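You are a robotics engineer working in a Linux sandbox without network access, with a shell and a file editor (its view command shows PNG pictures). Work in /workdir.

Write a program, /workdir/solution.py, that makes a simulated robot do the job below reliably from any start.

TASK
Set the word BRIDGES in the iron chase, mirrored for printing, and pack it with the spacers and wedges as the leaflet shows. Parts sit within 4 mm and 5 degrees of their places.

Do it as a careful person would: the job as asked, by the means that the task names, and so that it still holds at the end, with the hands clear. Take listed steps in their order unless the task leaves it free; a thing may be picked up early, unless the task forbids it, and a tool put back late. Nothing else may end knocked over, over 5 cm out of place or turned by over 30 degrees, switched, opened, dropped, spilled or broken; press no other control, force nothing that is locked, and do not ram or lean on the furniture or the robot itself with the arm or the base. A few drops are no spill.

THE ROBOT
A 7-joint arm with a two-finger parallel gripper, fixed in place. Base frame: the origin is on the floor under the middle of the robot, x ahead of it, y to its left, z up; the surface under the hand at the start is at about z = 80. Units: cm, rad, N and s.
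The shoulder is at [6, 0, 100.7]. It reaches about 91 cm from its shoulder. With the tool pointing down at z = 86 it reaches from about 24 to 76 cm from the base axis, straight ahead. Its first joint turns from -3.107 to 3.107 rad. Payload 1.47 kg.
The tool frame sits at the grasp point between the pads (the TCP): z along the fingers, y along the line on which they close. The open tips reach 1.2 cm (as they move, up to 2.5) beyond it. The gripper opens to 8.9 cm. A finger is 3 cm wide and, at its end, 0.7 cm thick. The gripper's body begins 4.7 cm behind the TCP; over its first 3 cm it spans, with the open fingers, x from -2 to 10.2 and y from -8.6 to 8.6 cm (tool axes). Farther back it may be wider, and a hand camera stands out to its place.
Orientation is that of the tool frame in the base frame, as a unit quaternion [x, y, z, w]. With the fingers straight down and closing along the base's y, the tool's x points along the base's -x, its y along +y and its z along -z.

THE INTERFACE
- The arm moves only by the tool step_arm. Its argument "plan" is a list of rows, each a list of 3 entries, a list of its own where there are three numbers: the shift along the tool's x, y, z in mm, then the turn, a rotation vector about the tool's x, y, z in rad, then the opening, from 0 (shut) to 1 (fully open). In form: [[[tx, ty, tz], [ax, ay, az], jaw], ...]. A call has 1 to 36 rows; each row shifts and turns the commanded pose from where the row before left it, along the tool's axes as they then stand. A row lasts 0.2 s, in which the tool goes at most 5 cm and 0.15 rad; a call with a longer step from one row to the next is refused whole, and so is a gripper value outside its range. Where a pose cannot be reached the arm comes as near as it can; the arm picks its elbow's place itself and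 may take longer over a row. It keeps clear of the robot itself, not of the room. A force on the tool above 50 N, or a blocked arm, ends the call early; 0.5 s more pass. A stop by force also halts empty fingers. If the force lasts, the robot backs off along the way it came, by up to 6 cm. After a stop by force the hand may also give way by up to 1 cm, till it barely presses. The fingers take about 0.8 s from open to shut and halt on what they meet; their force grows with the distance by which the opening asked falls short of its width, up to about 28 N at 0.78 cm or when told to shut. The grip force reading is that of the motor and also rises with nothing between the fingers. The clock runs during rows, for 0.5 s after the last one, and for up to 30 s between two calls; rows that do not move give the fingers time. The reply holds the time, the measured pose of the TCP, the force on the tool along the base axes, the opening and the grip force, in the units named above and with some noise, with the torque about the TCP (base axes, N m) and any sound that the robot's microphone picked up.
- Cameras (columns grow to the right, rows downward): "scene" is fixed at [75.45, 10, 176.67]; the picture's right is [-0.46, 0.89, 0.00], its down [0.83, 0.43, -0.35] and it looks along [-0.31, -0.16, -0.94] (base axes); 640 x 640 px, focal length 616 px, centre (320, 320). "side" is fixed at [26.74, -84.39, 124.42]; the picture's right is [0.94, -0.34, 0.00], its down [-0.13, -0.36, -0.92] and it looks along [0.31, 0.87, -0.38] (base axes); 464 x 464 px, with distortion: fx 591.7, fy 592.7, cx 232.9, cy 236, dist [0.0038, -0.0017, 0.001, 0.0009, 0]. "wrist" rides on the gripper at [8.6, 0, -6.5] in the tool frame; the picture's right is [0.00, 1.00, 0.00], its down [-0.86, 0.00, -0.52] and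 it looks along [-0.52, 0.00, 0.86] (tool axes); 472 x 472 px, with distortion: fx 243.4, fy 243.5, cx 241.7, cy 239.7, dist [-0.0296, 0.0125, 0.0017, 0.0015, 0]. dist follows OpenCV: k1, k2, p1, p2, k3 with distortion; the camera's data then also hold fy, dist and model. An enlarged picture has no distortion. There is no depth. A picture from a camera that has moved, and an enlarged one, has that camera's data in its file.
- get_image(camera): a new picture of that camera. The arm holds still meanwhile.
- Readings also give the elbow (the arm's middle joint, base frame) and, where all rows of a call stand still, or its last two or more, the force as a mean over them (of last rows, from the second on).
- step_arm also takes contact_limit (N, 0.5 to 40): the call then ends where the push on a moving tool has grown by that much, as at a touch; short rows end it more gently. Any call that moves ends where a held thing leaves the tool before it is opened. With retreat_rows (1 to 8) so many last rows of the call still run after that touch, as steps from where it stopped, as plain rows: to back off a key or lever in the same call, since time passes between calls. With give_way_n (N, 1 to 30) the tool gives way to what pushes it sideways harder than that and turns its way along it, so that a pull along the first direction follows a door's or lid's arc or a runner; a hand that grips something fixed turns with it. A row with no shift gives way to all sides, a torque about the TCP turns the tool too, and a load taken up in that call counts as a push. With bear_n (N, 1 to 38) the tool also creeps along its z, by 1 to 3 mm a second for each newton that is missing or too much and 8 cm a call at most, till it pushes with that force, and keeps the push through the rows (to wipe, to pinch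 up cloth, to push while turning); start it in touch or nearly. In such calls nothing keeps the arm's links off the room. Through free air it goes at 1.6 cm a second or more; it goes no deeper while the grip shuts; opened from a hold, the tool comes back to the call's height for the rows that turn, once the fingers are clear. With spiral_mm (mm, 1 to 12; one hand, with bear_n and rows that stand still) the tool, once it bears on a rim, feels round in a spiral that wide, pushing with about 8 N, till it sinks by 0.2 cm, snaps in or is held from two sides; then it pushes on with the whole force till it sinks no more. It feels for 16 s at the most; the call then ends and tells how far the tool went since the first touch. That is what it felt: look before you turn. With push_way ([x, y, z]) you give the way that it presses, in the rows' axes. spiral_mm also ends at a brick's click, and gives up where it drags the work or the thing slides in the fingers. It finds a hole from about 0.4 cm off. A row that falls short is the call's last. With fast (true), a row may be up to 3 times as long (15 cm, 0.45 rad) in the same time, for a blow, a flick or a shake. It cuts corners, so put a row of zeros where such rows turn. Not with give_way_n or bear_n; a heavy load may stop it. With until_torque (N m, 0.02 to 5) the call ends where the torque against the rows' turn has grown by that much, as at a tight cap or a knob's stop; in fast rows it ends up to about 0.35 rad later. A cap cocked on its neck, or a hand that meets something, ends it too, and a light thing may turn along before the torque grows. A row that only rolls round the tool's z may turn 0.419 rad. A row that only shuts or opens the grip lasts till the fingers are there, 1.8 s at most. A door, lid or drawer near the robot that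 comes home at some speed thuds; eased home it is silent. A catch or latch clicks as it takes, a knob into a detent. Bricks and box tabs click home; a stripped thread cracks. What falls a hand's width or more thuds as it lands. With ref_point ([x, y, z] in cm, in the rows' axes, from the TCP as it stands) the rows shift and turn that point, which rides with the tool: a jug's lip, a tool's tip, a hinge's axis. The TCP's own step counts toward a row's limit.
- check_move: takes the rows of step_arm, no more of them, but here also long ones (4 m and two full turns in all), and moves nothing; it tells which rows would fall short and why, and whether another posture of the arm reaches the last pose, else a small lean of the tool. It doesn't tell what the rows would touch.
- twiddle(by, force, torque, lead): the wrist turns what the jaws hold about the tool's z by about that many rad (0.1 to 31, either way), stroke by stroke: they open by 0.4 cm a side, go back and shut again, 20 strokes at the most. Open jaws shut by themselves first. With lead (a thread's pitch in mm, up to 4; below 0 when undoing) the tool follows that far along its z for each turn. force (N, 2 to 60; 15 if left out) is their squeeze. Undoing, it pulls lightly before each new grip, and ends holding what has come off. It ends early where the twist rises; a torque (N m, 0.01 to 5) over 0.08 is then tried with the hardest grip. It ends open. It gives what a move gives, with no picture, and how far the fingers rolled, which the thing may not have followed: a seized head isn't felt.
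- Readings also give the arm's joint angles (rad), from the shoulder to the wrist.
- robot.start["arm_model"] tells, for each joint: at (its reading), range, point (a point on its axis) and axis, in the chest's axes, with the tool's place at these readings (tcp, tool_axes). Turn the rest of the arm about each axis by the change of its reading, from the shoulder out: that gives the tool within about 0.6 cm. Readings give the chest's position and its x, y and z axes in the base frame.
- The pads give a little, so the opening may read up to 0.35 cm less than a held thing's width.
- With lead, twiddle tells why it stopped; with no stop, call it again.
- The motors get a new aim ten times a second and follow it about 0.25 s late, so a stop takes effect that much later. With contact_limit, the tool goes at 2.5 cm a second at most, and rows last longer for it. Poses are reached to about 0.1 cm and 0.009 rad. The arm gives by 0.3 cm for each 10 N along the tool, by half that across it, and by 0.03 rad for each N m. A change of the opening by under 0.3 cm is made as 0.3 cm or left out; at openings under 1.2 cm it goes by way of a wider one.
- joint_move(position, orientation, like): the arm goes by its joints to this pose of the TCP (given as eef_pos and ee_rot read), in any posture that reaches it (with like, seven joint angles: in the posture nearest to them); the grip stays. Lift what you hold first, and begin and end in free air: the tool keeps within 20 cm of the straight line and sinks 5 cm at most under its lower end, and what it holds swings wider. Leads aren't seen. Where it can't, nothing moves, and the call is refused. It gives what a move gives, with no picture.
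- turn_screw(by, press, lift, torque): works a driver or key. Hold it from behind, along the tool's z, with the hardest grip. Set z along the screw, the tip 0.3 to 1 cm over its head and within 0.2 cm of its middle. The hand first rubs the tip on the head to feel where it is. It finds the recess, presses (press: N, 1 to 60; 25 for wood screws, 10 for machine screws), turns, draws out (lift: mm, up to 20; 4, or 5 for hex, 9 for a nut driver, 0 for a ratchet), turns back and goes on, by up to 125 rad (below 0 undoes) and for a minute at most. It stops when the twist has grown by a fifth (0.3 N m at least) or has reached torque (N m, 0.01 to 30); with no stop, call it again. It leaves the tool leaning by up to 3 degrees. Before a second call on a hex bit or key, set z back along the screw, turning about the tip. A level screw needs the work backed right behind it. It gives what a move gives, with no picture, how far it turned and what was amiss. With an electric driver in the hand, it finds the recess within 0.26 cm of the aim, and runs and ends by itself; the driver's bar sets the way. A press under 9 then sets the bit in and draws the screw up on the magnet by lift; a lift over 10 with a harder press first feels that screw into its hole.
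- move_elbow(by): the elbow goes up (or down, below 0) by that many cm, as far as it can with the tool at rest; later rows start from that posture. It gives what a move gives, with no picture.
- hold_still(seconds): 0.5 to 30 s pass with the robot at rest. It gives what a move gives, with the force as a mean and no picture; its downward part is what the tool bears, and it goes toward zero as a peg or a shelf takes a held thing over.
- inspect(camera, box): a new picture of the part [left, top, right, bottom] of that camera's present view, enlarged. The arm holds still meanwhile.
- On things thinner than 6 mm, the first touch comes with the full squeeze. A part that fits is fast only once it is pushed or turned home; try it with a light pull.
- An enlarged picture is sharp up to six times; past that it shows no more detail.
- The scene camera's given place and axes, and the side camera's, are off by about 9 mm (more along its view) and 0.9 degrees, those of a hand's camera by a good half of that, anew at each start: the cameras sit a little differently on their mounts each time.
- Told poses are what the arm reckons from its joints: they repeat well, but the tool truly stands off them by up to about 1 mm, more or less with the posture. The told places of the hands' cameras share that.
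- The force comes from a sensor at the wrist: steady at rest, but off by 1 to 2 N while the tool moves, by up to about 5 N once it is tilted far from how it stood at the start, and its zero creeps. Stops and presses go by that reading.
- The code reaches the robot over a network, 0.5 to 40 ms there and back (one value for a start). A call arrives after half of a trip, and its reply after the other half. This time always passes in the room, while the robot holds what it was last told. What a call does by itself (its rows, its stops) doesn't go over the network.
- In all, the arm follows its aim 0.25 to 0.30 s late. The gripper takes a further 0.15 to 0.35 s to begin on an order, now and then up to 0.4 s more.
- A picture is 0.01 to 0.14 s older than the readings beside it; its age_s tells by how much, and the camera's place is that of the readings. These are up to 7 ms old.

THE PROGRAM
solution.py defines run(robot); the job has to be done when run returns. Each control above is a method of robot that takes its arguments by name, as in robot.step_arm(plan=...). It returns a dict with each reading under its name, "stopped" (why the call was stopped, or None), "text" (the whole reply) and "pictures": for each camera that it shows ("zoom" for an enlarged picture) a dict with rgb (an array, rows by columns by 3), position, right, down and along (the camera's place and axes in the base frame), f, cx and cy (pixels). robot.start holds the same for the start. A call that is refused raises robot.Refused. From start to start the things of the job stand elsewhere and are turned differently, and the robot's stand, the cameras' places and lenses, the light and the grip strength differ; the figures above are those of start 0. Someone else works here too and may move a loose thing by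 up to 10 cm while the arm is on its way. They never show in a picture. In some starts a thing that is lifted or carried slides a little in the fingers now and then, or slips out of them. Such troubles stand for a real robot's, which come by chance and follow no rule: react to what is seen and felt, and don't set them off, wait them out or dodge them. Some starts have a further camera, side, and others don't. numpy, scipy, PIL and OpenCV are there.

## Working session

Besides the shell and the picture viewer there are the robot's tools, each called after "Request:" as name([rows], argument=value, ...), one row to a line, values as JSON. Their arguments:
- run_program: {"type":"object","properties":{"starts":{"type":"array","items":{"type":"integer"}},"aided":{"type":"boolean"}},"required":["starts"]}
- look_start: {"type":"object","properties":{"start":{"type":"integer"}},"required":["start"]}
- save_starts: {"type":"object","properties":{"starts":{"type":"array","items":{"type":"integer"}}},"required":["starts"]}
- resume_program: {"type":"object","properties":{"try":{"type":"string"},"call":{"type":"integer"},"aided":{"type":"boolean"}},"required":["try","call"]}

Start 0 reads:
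t: 0.0
eef_pos: [43.83, 5.83, 114.59]
ee_rot: [0.0, 1.0, 0.0, 0.0]
force: [0.0, 0.0, 0.2]
wrist_torque: [-0.01, 0.0, 0.0]
finger_gap: 8.88
grip_force: 0.1
joint angles: [1.477, -0.6, -0.887, 1.794, -0.461, 1.737, -2.538]
elbow: [8.69, -14.1, 126.69]
chest position: [0.0, 0.01, 100.71]
chest axes: [[1.0, 0.0004, 0.0], [-0.0004, 1.0, 0.0], [0.0, 0.0, 1.0]]
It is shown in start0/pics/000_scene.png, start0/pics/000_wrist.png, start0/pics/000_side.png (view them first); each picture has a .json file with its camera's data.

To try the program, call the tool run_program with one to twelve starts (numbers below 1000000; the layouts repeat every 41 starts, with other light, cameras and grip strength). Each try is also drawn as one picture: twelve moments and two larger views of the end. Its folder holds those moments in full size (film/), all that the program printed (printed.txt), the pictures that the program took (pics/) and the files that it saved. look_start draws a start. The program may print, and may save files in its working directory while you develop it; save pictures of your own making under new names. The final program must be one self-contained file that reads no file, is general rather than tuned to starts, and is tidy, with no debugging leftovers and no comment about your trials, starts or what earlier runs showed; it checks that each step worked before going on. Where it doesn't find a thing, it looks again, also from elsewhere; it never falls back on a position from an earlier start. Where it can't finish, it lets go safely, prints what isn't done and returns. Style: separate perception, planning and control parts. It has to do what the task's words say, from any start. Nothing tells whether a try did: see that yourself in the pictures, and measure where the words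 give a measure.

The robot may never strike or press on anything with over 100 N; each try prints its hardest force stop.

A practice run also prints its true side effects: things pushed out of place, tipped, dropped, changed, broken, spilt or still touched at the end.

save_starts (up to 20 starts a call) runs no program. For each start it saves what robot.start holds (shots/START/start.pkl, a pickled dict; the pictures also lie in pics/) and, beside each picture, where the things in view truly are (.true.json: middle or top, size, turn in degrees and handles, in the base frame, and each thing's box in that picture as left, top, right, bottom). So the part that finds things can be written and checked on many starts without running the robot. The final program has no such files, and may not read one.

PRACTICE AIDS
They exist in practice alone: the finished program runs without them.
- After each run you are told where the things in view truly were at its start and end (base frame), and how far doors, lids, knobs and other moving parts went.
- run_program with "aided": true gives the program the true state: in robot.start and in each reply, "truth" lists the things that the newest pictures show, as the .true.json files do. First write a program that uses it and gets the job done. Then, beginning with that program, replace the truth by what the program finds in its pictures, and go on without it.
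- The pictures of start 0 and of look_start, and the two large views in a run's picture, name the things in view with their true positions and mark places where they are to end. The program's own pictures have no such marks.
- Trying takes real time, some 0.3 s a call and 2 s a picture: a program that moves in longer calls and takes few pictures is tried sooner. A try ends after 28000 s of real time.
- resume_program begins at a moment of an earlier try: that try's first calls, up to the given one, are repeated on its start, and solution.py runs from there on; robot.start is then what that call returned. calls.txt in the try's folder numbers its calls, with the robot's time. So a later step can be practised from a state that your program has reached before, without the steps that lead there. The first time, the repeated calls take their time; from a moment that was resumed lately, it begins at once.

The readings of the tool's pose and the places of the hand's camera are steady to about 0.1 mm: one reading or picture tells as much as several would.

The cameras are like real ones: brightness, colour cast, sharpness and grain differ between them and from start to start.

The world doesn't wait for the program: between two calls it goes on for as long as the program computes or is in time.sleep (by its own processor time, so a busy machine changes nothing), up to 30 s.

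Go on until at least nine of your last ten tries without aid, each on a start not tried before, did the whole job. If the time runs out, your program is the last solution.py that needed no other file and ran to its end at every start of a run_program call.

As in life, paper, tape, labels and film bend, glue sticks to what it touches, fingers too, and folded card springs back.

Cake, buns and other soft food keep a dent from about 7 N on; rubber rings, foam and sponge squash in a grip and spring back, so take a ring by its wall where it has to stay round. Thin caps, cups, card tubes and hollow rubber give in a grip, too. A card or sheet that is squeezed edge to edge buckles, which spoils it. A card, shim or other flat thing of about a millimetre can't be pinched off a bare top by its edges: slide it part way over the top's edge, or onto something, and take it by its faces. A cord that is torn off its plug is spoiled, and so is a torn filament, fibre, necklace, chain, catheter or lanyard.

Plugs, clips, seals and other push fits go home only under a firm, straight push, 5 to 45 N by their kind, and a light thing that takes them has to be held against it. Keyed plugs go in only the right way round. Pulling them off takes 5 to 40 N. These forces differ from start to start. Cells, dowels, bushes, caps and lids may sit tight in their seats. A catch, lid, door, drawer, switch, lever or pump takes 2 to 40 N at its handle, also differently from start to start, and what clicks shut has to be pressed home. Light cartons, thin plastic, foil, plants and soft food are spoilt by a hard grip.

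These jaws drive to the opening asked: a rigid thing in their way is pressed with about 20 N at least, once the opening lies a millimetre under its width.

```bash
cd /workdir; ls -laR . | head -50; for f in start0/pics/*.json; do echo $f; cat $f; echo; done; nproc; free -g; python3 -c "import cv2, scipy, numpy, PIL; print(cv2.__version__, scipy.__version__, numpy.__version__, PIL.__version__)"
```

```text
.:
total 16
drwxr-xr-x  4 agent agent 4096 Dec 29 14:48 .
drwxr-xr-x 22 root  root  4096 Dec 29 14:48 ..
drwxr-xr-x  2 agent agent 4096 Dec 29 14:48 pics
drwxr-xr-x  3 agent agent 4096 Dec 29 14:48 start0

./pics:
total 8
drwxr-xr-x 2 agent agent 4096 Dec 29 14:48 .
drwxr-xr-x 4 agent agent 4096 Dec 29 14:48 ..

./start0:
total 12
drwxr-xr-x 3 agent agent 4096 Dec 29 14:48 .
drwxr-xr-x 4 agent agent 4096 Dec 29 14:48 ..
drwxr-xr-x 2 agent agent 4096 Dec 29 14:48 pics

./start0/pics:
total 1324
drwxr-xr-x 2 agent agent   4096 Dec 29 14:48 .
drwxr-xr-x 3 agent agent   4096 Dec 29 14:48 ..
-rw-r--r-- 1 agent agent    194 Jan  1  1970 000_scene.json
-rw-r--r-- 1 agent agent 637677 Jan  1  1970 000_scene.png
-rw-r--r-- 1 agent agent    272 Jan  1  1970 000_side.json
-rw-r--r-- 1 agent agent 327417 Jan  1  1970 000_side.png
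-rw-r--r-- 1 agent agent    269 Jan  1  1970 000_wrist.json
-rw-r--r-- 1 agent agent 366153 Jan  1  1970 000_wrist.png
start0/pics/000_scene.json
{"position": [75.45, 10.0, 176.67], "right": [-0.4598, 0.888, 0.0], "down": [0.8308, 0.4302, -0.3533], "along": [-0.3137, -0.1624, -0.9355], "f": 615.5, "cx": 320.0, "cy": 320.0, "age_s": 0.087}
start0/pics/000_side.json
{"position": [26.74, -84.39, 124.42], "right": [0.942, -0.3356, 0.0], "down": [-0.1288, -0.3614, -0.9235], "along": [0.3099, 0.8699, -0.3837], "f": 591.7, "cx": 232.9, "cy": 236.0, "fy": 592.7, "dist": [0.0038, -0.0017, 0.001, 0.0009, 0], "model": "radial", "age_s": 0.08}
start0/pics/000_wrist.json
{"position": [35.07, 5.88, 121.04], "right": [0.0017, 1.0, 0.0003], "down": [0.857, -0.0017, 0.5154], "along": [0.5154, -0.0005, -0.857], "f": 243.4, "cx": 241.7, "cy": 239.7, "fy": 243.5, "dist": [-0.0296, 0.0125, 0.0017, 0.0015, 0], "model": "radial", "age_s": 0.087}
2
               total        used        free      shared  buff/cache   available
Mem:               3           0           3           0           0           3
Swap:              0           0           0
4.12.0 1.16.1 2.3.5 12.3.0
```

View /workdir/start0/pics/000_scene.png

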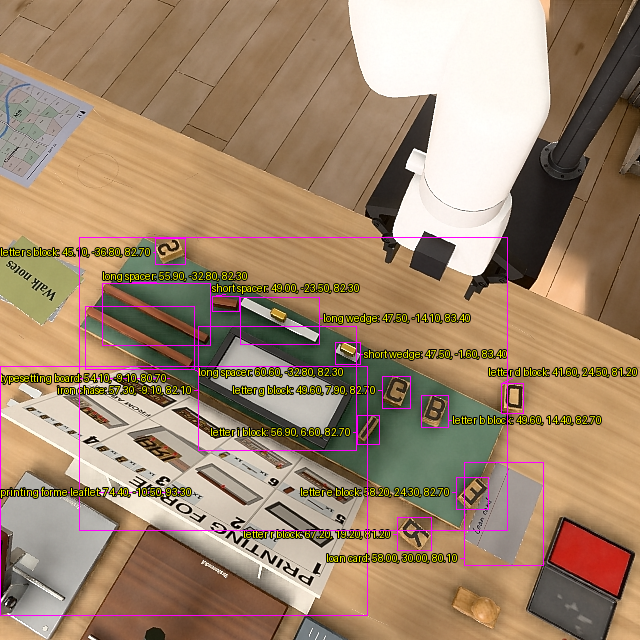

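View /workdir/start0/pics/000_wrist.png

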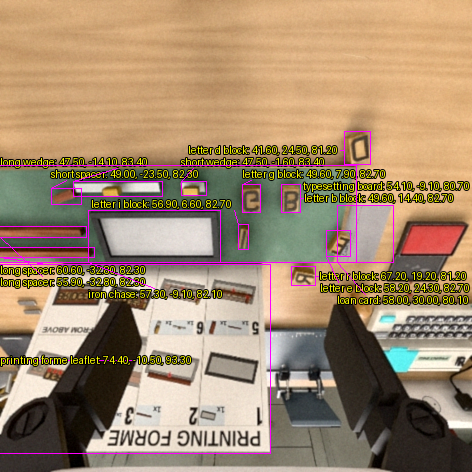

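View /workdir/start0/pics/000_side.png

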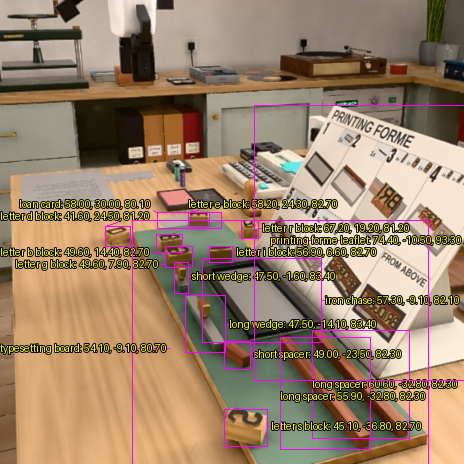

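Request:
save_starts(starts=[0,1,2,3,4,5,6,7,8,9,10,11,12,13,14,15,16,17,18,19])

```text
shots/0: start.pkl, pics/000_scene.true.json, pics/000_wrist.true.json, pics/000_side.true.json
shots/1: start.pkl, pics/000_scene.true.json, pics/000_wrist.true.json, pics/000_side.true.json
shots/2: start.pkl, pics/000_scene.true.json, pics/000_wrist.true.json, pics/000_side.true.json
shots/3: start.pkl, pics/000_scene.true.json, pics/000_wrist.true.json, pics/000_side.true.json
shots/4: start.pkl, pics/000_scene.true.json, pics/000_wrist.true.json, pics/000_side.true.json
shots/5: start.pkl, pics/000_scene.true.json, pics/000_wrist.true.json, pics/000_side.true.json
shots/6: start.pkl, pics/000_scene.true.json, pics/000_wrist.true.json, pics/000_side.true.json
shots/7: start.pkl, pics/000_scene.true.json, pics/000_wrist.true.json, pics/000_side.true.json
shots/8: start.pkl, pics/000_scene.true.json, pics/000_wrist.true.json, pics/000_side.true.json
shots/9: start.pkl, pics/000_scene.true.json, pics/000_wrist.true.json, pics/000_side.true.json
shots/10: start.pkl, pics/000_scene.true.json, pics/000_wrist.true.json, pics/000_side.true.json
shots/11: start.pkl, pics/000_scene.true.json, pics/000_wrist.true.json, pics/000_side.true.json
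shots/12: start.pkl, pics/000_scene.true.json, pics/000_wrist.true.json, pics/000_side.true.json
shots/13: start.pkl, pics/000_scene.true.json, pics/000_wrist.true.json, pics/000_side.true.json
shots/14: start.pkl, pics/000_scene.true.json, pics/000_wrist.true.json, pics/000_side.true.json
shots/15: start.pkl, pics/000_scene.true.json, pics/000_wrist.true.json, pics/000_side.true.json
shots/16: start.pkl, pics/000_scene.true.json, pics/000_wrist.true.json, pics/000_side.true.json
shots/17: start.pkl, pics/000_scene.true.json, pics/000_wrist.true.json, pics/000_side.true.json
shots/18: start.pkl, pics/000_scene.true.json, pics/000_wrist.true.json, pics/000_side.true.json
shots/19: start.pkl, pics/000_scene.true.json, pics/000_wrist.true.json, pics/000_side.true.json
```

Request:
look_start(start=1)

```text
t: 0.0
eef_pos: [48.11, -23.2, 106.25]
ee_rot: [-0.001, 1.0, 0.0, 0.0]
force: [0.1, 0.0, 0.0]
wrist_torque: [0.0, 0.01, 0.0]
finger_gap: 8.87
grip_force: 0.0
joint angles: [-0.464, 0.003, -0.04, 1.763, 0.0, 1.374, 2.637]
elbow: [10.7, -2.59, 130.0]
chest position: [-0.02, 0.01, 100.72]
chest axes: [[1.0, 0.0004, 0.0], [-0.0004, 1.0, 0.0], [0.0, 0.0, 1.0]]
pictures: runs/002_start1/pics/000_scene.png, runs/002_start1/pics/000_wrist.png, runs/002_start1/pics/000_side.png
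```

```bash
cd /workdir; ls -R shots/0 runs; cat shots/0/pics/000_scene.true.json; echo; python3 -c "
import pickle
d=pickle.load(open('shots/0/start.pkl','rb'))
for k,v in d.items():
    if k!='pictures': print(k,':',v)
for k,v in d['pictures'].items():
    print(k,{a:(b if a!='rgb' else b.shape) for a,b in v.items()})
"
```

```text
runs:
002_start1

runs/002_start1:
pics

runs/002_start1/pics:
000_scene.json
000_scene.png
000_side.json
000_side.png
000_wrist.json
000_wrist.png

shots/0:
pics
start.pkl

shots/0/pics:
000_scene.json
000_scene.png
000_scene.true.json
000_side.json
000_side.png
000_side.true.json
000_wrist.json
000_wrist.png
000_wrist.true.json
{"time_s": 0.0, "things": [{"name": "long spacer", "centre": [60.6, -32.8, 82.3], "size": [19.9, 1.3, 1.6], "yaw": -90.0, "tilt": 0, "foot_top_z": [81.5, 83.1], "box": [85, 306, 194, 369]}, {"name": "letter b block", "centre": [49.6, 14.4, 82.7], "size": [2.6, 4.0, 2.3], "yaw": -86.0, "tilt": 0, "foot_top_z": [81.5, 83.8], "box": [421, 395, 448, 427]}, {"name": "letter r block", "centre": [67.2, 19.2, 81.2], "size": [2.7, 4.0, 2.3], "yaw": 167.0, "tilt": 0, "foot_top_z": [80.0, 82.3], "box": [397, 517, 431, 550]}, {"name": "letter i block", "centre": [56.9, 6.6, 82.7], "size": [1.3, 4.0, 2.3], "yaw": 81.0, "tilt": 0, "foot_top_z": [81.5, 83.8], "box": [357, 415, 379, 444]}, {"name": "letter d block", "centre": [41.6, 24.5, 81.2], "size": [2.8, 4.0, 2.3], "yaw": 109.0, "tilt": 0, "foot_top_z": [80.0, 82.3], "box": [501, 383, 523, 413]}, {"name": "letter g block", "centre": [49.6, 7.9, 82.7], "size": [2.9, 4.0, 2.3], "yaw": -87.0, "tilt": 0, "foot_top_z": [81.5, 83.8], "box": [382, 376, 410, 408]}, {"name": "letter e block", "centre": [58.2, 24.3, 82.7], "size": [2.2, 4.0, 2.3], "yaw": 71.0, "tilt": 0, "foot_top_z":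 [81.5, 83.8], "box": [456, 477, 488, 509]}, {"name": "letter s block", "centre": [45.1, -36.8, 82.7], "size": [2.4, 4.0, 2.3], "yaw": -126.0, "tilt": 0, "foot_top_z": [81.5, 83.8], "box": [155, 238, 185, 264]}, {"name": "short spacer", "centre": [49.0, -23.5, 82.3], "size": [4.0, 1.3, 1.6], "yaw": 108.0, "tilt": 0, "foot_top_z": [81.5, 83.1], "box": [212, 296, 239, 311]}, {"name": "long spacer", "centre": [55.9, -32.8, 82.3], "size": [19.9, 1.3, 1.6], "yaw": -90.0, "tilt": 0, "foot_top_z": [81.5, 83.1], "box": [102, 283, 210, 345]}, {"name": "short wedge", "centre": [47.5, -1.6, 83.4], "size": [3.8, 1.5, 3.9], "yaw": -90.0, "tilt": 0, "foot_top_z": [81.5, 85.4], "box": [335, 342, 360, 364]}, {"name": "long wedge", "centre": [47.5, -14.1, 83.4], "size": [14.0, 1.5, 3.9], "yaw": -90.0, "tilt": 0, "foot_top_z": [81.5, 85.4], "box": [240, 297, 319, 344]}, {"name": "iron chase", "centre": [57.3, -9.1, 82.1], "size": [22.4, 10.7, 1.3], "yaw": -90.0, "tilt": 0, "foot_top_z": [81.5, 82.8], "box": [198, 326, 356, 450]}, {"name": "typesetting board", "centre": [54.1, -9.1, 80.7], "size": [68.0, 19.0, 1.5], "yaw": -90.0, "tilt": 0, "foot_top_z": [80.0, 81.5], "box": [79, 237, 507, 530]}, {"name": "printing forme leaflet", "centre": [74.4, -10.5, 93.3], "size": [42.0, 19.3, 26.5], "yaw": -90.0, "tilt": 0, "foot_top_z": [80.0, 106.5], "box": [0, 366, 367, 615]}, {"name": "loan card", "centre": [58.0, 30.0, 80.1], "size": [12.7, 7.6, 0.1], "yaw": -180.0, "tilt": 0, "foot_top_z": [80.0, 80.1], "box": [464, 462, 543, 565]}]}
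stopped : None
text : t: 0.0
eef_pos: [43.83, 5.83, 114.59]
ee_rot: [0.0, 1.0, 0.0, 0.0]
force: [0.0, 0.0, 0.2]
wrist_torque: [-0.01, 0.0, 0.0]
finger_gap: 8.88
grip_force: 0.1
joint angles: [1.477, -0.6, -0.887, 1.794, -0.461, 1.737, -2.538]
elbow: [8.69, -14.1, 126.69]
chest position: [0.0, 0.01, 100.71]
chest axes: [[1.0, 0.0004, 0.0], [-0.0004, 1.0, 0.0], [0.0, 0.0, 1.0]]
t : 0.0
eef_pos : [43.83, 5.83, 114.59]
ee_rot : [0.0, 1.0, 0.0, 0.0]
force : [0.0, 0.0, 0.2]
wrist_torque : [-0.01, 0.0, 0.0]
finger_gap : 8.88
grip_force : 0.1
joint angles : [1.477, -0.6, -0.887, 1.794, -0.461, 1.737, -2.538]
elbow : [8.69, -14.1, 126.69]
chest position : [0.0, 0.01, 100.71]
chest axes : [[1.0, 0.0004, 0.0], [-0.0004, 1.0, 0.0], [0.0, 0.0, 1.0]]
arm_model : {'at': [1.47602, -0.60057, -0.8868, 1.79385, -0.46077, 1.73713, -2.53788], 'range': [[-3.05433, 3.05433], [-2.02458, 2.05949], [-3.05433, 3.05433], [-0.05236, 3.15905], [-3.05433, 3.05433], [-1.65806, 3.10669], [-3.05433, 3.05433]], 'point': [[6.0, 0.0, 0.0], [6.0, 0.0, 0.0], [4.43, -16.48, 24.17], [8.74, -14.14, 26.05], [37.57, 1.52, 38.57], [37.57, 1.52, 38.57], [43.84, 5.82, 28.87]], 'axis': [[0.0, 0.0, 1.0], [-0.9955, 0.0946, 0.0], [-0.0535, -0.5626, 0.825], [-0.5685, 0.6964, 0.438], [0.8124, 0.5591, 0.1657], [-0.5668, 0.8238, -0.0005], [0.0005, -0.0004, -1.0]], 'slides': [False, False, False, False, False, False, False], 'tcp': [43.84, 5.81, 13.89], 'tool_axes': [[-1.0, 0.001, -0.0005], [0.001, 1.0, -0.0004], [0.0005, -0.0004, -1.0]]}
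scene {'position': array([ 75.45,  10.  , 176.67]), 'right': array([-0.4598,  0.888 ,  0.    ]), 'down': array([ 0.8308,  0.4302, -0.3533]), 'along': array([-0.3137, -0.1624, -0.9355]), 'f': 615.5, 'cx': 320.0, 'cy': 320.0, 'age_s': 0.087, 'rgb': (640, 640, 3)}
wrist {'position': array([ 35.07,   5.88, 121.04]), 'right': array([1.7e-03, 1.0e+00, 3.0e-04]), 'down': array([ 0.857 , -0.0017,  0.5154]), 'along': array([ 5.154e-01, -5.000e-04, -8.570e-01]), 'f': 243.4, 'cx': 241.7, 'cy': 239.7, 'fy': 243.5, 'dist': array([-0.0296,  0.0125,  0.0017,  0.0015,  0.    ]), 'model': 'radial', 'age_s': 0.087, 'rgb': (472, 472, 3)}
side {'position': array([ 26.74, -84.39, 124.42]), 'right': array([ 0.942 , -0.3356,  0.    ]), 'down': array([-0.1288, -0.3614, -0.9235]), 'along': array([ 0.3099,  0.8699, -0.3837]), 'f': 591.7, 'cx': 232.9, 'cy': 236.0, 'fy': 592.7, 'dist': array([ 0.0038, -0.0017,  0.001 ,  0.0009,  0.    ]), 'model': 'radial', 'age_s': 0.08, 'rgb': (464, 464, 3)}
```

View /workdir/runs/002_start1/pics/000_scene.png

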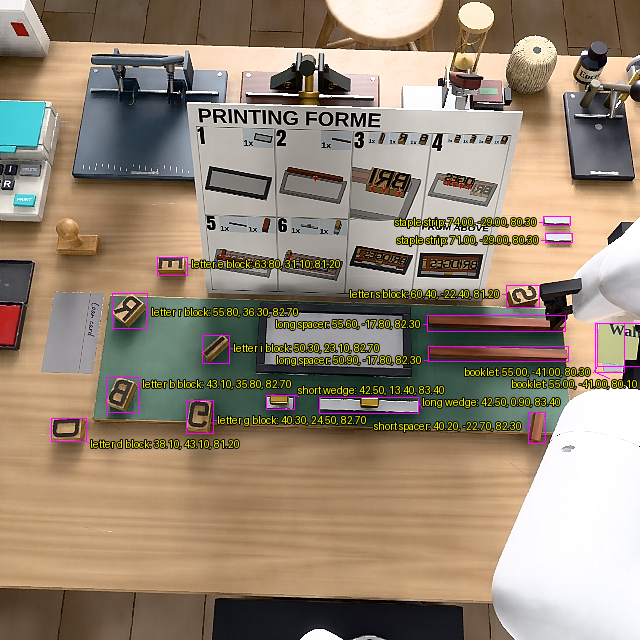

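View /workdir/runs/002_start1/pics/000_wrist.png

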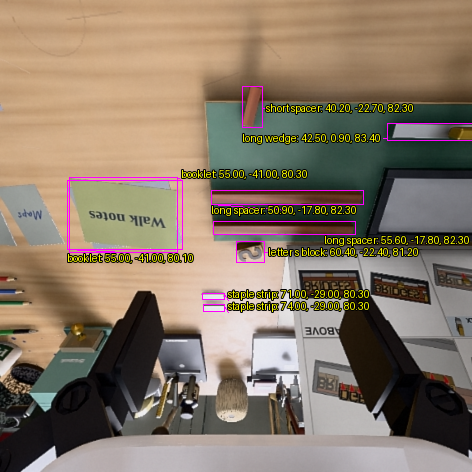

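```bash
cd /workdir; cat > solution.py <<'EOF'
import numpy as np
def run(robot):
    for box in ([185,100,525,300],[190,125,275,210],[270,125,355,210],[350,125,435,210],[425,125,510,210],[195,210,280,295],[270,210,355,295],[345,210,430,295],[415,210,500,295],[250,290,430,420],[255,380,345,430],[310,370,430,430]):
        r=robot.inspect(camera="scene",box=box)
        print({k:(v if k!='rgb' else v.shape) for k,v in r['pictures']['zoom'].items()})
    print(r['text'])
EOF
```

```text
(no output)
```

Request:
run_program(starts=[1], aided=true)

```text
start 1: the program ran to its end; ended at 0 s after 12 calls; force stops 0; side effects: none; picture: runs/003_start1/film.png
truly, at the start (base frame, cm): long spacer middle [55.6, -17.8, 82.3], turned -90.0 degrees; letter b block middle [43.1, 35.8, 82.7], turned -107.0 degrees; letter r block middle [55.8, 36.3, 82.7], turned -126.0 degrees; letter i block middle [50.3, 23.1, 82.7], turned 47.0 degrees; letter d block middle [38.1, 43.1, 81.2], turned 3.0 degrees; letter g block middle [40.3, 24.5, 82.7], turned 86.0 degrees; letter e block middle [63.8, 31.1, 81.2], turned 3.0 degrees; letter s block middle [60.4, -22.4, 81.2], turned -164.0 degrees; short spacer middle [40.2, -22.7, 82.3], turned -14.0 degrees; long spacer middle [50.9, -17.8, 82.3], turned -90.0 degrees; short wedge middle [42.5, 13.4, 83.4], turned -90.0 degrees; long wedge middle [42.5, 0.9, 83.4], turned -90.0 degrees; booklet middle [55.0, -41.0, 80.3], turned -97.0 degrees; booklet middle [55.0, -41.0, 80.1], turned -86.0 degrees; staple strip middle [71.0, -29.0, 80.3], turned 90.0 degrees; staple strip middle [74.0, -29.0, 80.3], turned 90.0 degrees
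truly, at the end (base frame, cm): long spacer middle [55.6, -17.8, 82.3], turned -90.0 degrees; letter b block middle [43.1, 35.8, 82.7], turned -107.0 degrees; letter r block middle [55.8, 36.3, 82.7], turned -126.0 degrees; letter i block middle [50.3, 23.1, 82.7], turned 47.0 degrees; letter d block middle [38.1, 43.1, 81.2], turned 3.0 degrees; letter g block middle [40.3, 24.5, 82.7], turned 86.0 degrees; letter e block middle [63.8, 31.1, 81.2], turned 3.0 degrees; letter s block middle [60.4, -22.4, 81.2], turned -164.0 degrees; short spacer middle [40.2, -22.7, 82.3], turned -14.0 degrees; long spacer middle [50.9, -17.8, 82.3], turned -90.0 degrees; short wedge middle [42.5, 13.4, 83.4], turned -90.0 degrees; long wedge middle [42.5, 0.9, 83.4], turned -90.0 degrees; booklet middle [55.0, -41.0, 80.3], turned -97.0 degrees; booklet middle [55.0, -41.0, 80.1], turned -86.0 degrees; staple strip middle [71.0, -29.0, 80.3], turned 90.0 degrees; staple strip middle [74.0, -29.0, 80.3], turned 90.0 degrees
-0.3274]), 'along': array([ 0.3271,  0.0145, -0.9449]), 'f': 5320.4, 'cx': 376.5, 'cy': 1468.2, 'age_s': 0.045, 'rgb': (640, 640, 3)}
{'position': array([ 19.4 ,   8.2 , 180.19]), 'right': array([ 0.0444, -0.999 ,  0.    ]), 'down': array([-0.9439, -0.042 , -0.3274]), 'along': array([ 0.3271,  0.0145, -0.9449]), 'f': 5320.4, 'cx': -225.9, 'cy': 1468.2, 'age_s': 0.055, 'rgb': (640, 640, 3)}
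{'position': array([ 19.4 ,   8.2 , 180.19]), 'right': array([ 0.0444, -0.999 ,  0.    ]), 'down': array([-0.9439, -0.042 , -0.3274]), 'along': array([ 0.3271,  0.0145, -0.9449]), 'f': 5320.4, 'cx': -790.6, 'cy': 1468.2, 'age_s': 0.085, 'rgb': (640, 640, 3)}
{'position': array([ 19.4 ,   8.2 , 180.19]), 'right': array([ 0.0444, -0.999 ,  0.    ]), 'down': array([-0.9439, -0.042 , -0.3274]), 'along': array([ 0.3271,  0.0145, -0.9449]), 'f': 5320.4, 'cx': 941.2, 'cy': 828.2, 'age_s': 0.095, 'rgb': (640, 640, 3)}
{'position': array([ 19.4 ,   8.2 , 180.19]), 'right': array([ 0.0444, -0.999 ,  0.    ]), 'down': array([-0.9439, -0.042 , -0.3274]), 'along': array([ 0.3271,  0.0145, -0.9449]), 'f': 5320.4, 'cx': 376.5, 'cy': 828.2, 'age_s': 0.058, 'rgb': (640, 640, 3)}
{'position': array([ 19.4 ,   8.2 , 180.19]), 'right': array([ 0.0444, -0.999 ,  0.    ]), 'down': array([-0.9439, -0.042 , -0.3274]), 'along': array([ 0.3271,  0.0145, -0.9449]), 'f': 5320.4, 'cx': -188.2, 'cy': 828.2, 'age_s': 0.068, 'rgb': (640, 640, 3)}
{'position': array([ 19.4 ,   8.2 , 180.19]), 'right': array([ 0.0444, -0.999 ,  0.    ]), 'down': array([-0.9439, -0.042 , -0.3274]), 'along': array([ 0.3271,  0.0145, -0.9449]), 'f': 5320.4, 'cx': -715.3, 'cy': 828.2, 'age_s': 0.078, 'rgb': (640, 640, 3)}
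{'position': array([ 19.4 ,   8.2 , 180.19]), 'right': array([ 0.0444, -0.999 ,  0.    ]), 'down': array([-0.9439, -0.042 , -0.3274]), 'along': array([ 0.3271,  0.0145, -0.9449]), 'f': 2512.4, 'cx': 248.9, 'cy': 195.6, 'age_s': 0.108, 'rgb': (640, 640, 3)}
{'position': array([ 19.4 ,   8.2 , 180.19]), 'right': array([ 0.0444, -0.999 ,  0.    ]), 'down': array([-0.9439, -0.042 , -0.3274]), 'along': array([ 0.3271,  0.0145, -0.9449]), 'f': 5024.8, 'cx': 462.2, 'cy': -284.4, 'age_s': 0.051, 'rgb': (640, 640, 3)}
{'position': array([ 19.4 ,   8.2 , 180.19]), 'right': array([ 0.0444, -0.999 ,  0.    ]), 'down': array([-0.9439, -0.042 , -0.3274]), 'along': array([ 0.3271,  0.0145, -0.9449]), 'f': 3768.6, 'cx': 53.3, 'cy': -106.7, 'age_s': 0.071, 'rgb': (640, 640, 3)}
5.33 times; it has an f, cx and cy of its own
```

```bash
cd /workdir; ls runs/003_start1 runs/003_start1/pics; cat runs/003_start1/calls.txt; tail -c 1200 runs/003_start1/printed.txt; python3 -c "
from PIL import Image
import glob
fs=sorted(glob.glob('runs/003_start1/pics/*zoom*.png'))
print(fs)
ims=[Image.open(f) for f in fs]
for n,idx in enumerate([(1,2,3,4),(5,6,7,8)]):
    m=Image.new('RGB',(1280,1280))
    for k,i in enumerate(idx): m.paste(ims[i],((k%2)*640,(k//2)*640))
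    m.save(f'pics/leaf{n}.png')
m=Image.new('RGB',(1280,1280))
for k,i in enumerate((0,9,10,11)): m.paste(ims[i],((k%2)*640,(k//2)*640))
m.save('pics/leaf2.png')
"
```

```text
runs/003_start1:
calls.txt
film
film.png
pics
printed.txt
solution.py

runs/003_start1/pics:
000_scene.json
000_scene.png
000_side.json
000_side.png
000_wrist.json
000_wrist.png
001_zoom.json
001_zoom.png
002_zoom.json
002_zoom.png
003_zoom.json
003_zoom.png
004_zoom.json
004_zoom.png
005_zoom.json
005_zoom.png
006_zoom.json
006_zoom.png
007_zoom.json
007_zoom.png
008_zoom.json
008_zoom.png
009_zoom.json
009_zoom.png
010_zoom.json
010_zoom.png
011_zoom.json
011_zoom.png
012_zoom.json
012_zoom.png
1 0.1 s inspect
2 0.1 s inspect
3 0.1 s inspect
4 0.1 s inspect
5 0.1 s inspect
6 0.1 s inspect
7 0.2 s inspect
8 0.2 s inspect
9 0.2 s inspect
10 0.2 s inspect
11 0.2 s inspect
12 0.2 s inspect
 'along': array([ 0.3271,  0.0145, -0.9449]), 'f': 5320.4, 'cx': -188.2, 'cy': 828.2, 'age_s': 0.068, 'rgb': (640, 640, 3)}
{'position': array([ 19.4 ,   8.2 , 180.19]), 'right': array([ 0.0444, -0.999 ,  0.    ]), 'down': array([-0.9439, -0.042 , -0.3274]), 'along': array([ 0.3271,  0.0145, -0.9449]), 'f': 5320.4, 'cx': -715.3, 'cy': 828.2, 'age_s': 0.078, 'rgb': (640, 640, 3)}
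{'position': array([ 19.4 ,   8.2 , 180.19]), 'right': array([ 0.0444, -0.999 ,  0.    ]), 'down': array([-0.9439, -0.042 , -0.3274]), 'along': array([ 0.3271,  0.0145, -0.9449]), 'f': 2512.4, 'cx': 248.9, 'cy': 195.6, 'age_s': 0.108, 'rgb': (640, 640, 3)}
{'position': array([ 19.4 ,   8.2 , 180.19]), 'right': array([ 0.0444, -0.999 ,  0.    ]), 'down': array([-0.9439, -0.042 , -0.3274]), 'along': array([ 0.3271,  0.0145, -0.9449]), 'f': 5024.8, 'cx': 462.2, 'cy': -284.4, 'age_s': 0.051, 'rgb': (640, 640, 3)}
{'position': array([ 19.4 ,   8.2 , 180.19]), 'right': array([ 0.0444, -0.999 ,  0.    ]), 'down': array([-0.9439, -0.042 , -0.3274]), 'along': array([ 0.3271,  0.0145, -0.9449]), 'f': 3768.6, 'cx': 53.3, 'cy': -106.7, 'age_s': 0.071, 'rgb': (640, 640, 3)}
5.33 times; it has an f, cx and cy of its own
['runs/003_start1/pics/001_zoom.png', 'runs/003_start1/pics/002_zoom.png', 'runs/003_start1/pics/003_zoom.png', 'runs/003_start1/pics/004_zoom.png', 'runs/003_start1/pics/005_zoom.png', 'runs/003_start1/pics/006_zoom.png', 'runs/003_start1/pics/007_zoom.png', 'runs/003_start1/pics/008_zoom.png', 'runs/003_start1/pics/009_zoom.png', 'runs/003_start1/pics/010_zoom.png', 'runs/003_start1/pics/011_zoom.png', 'runs/003_start1/pics/012_zoom.png']
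```

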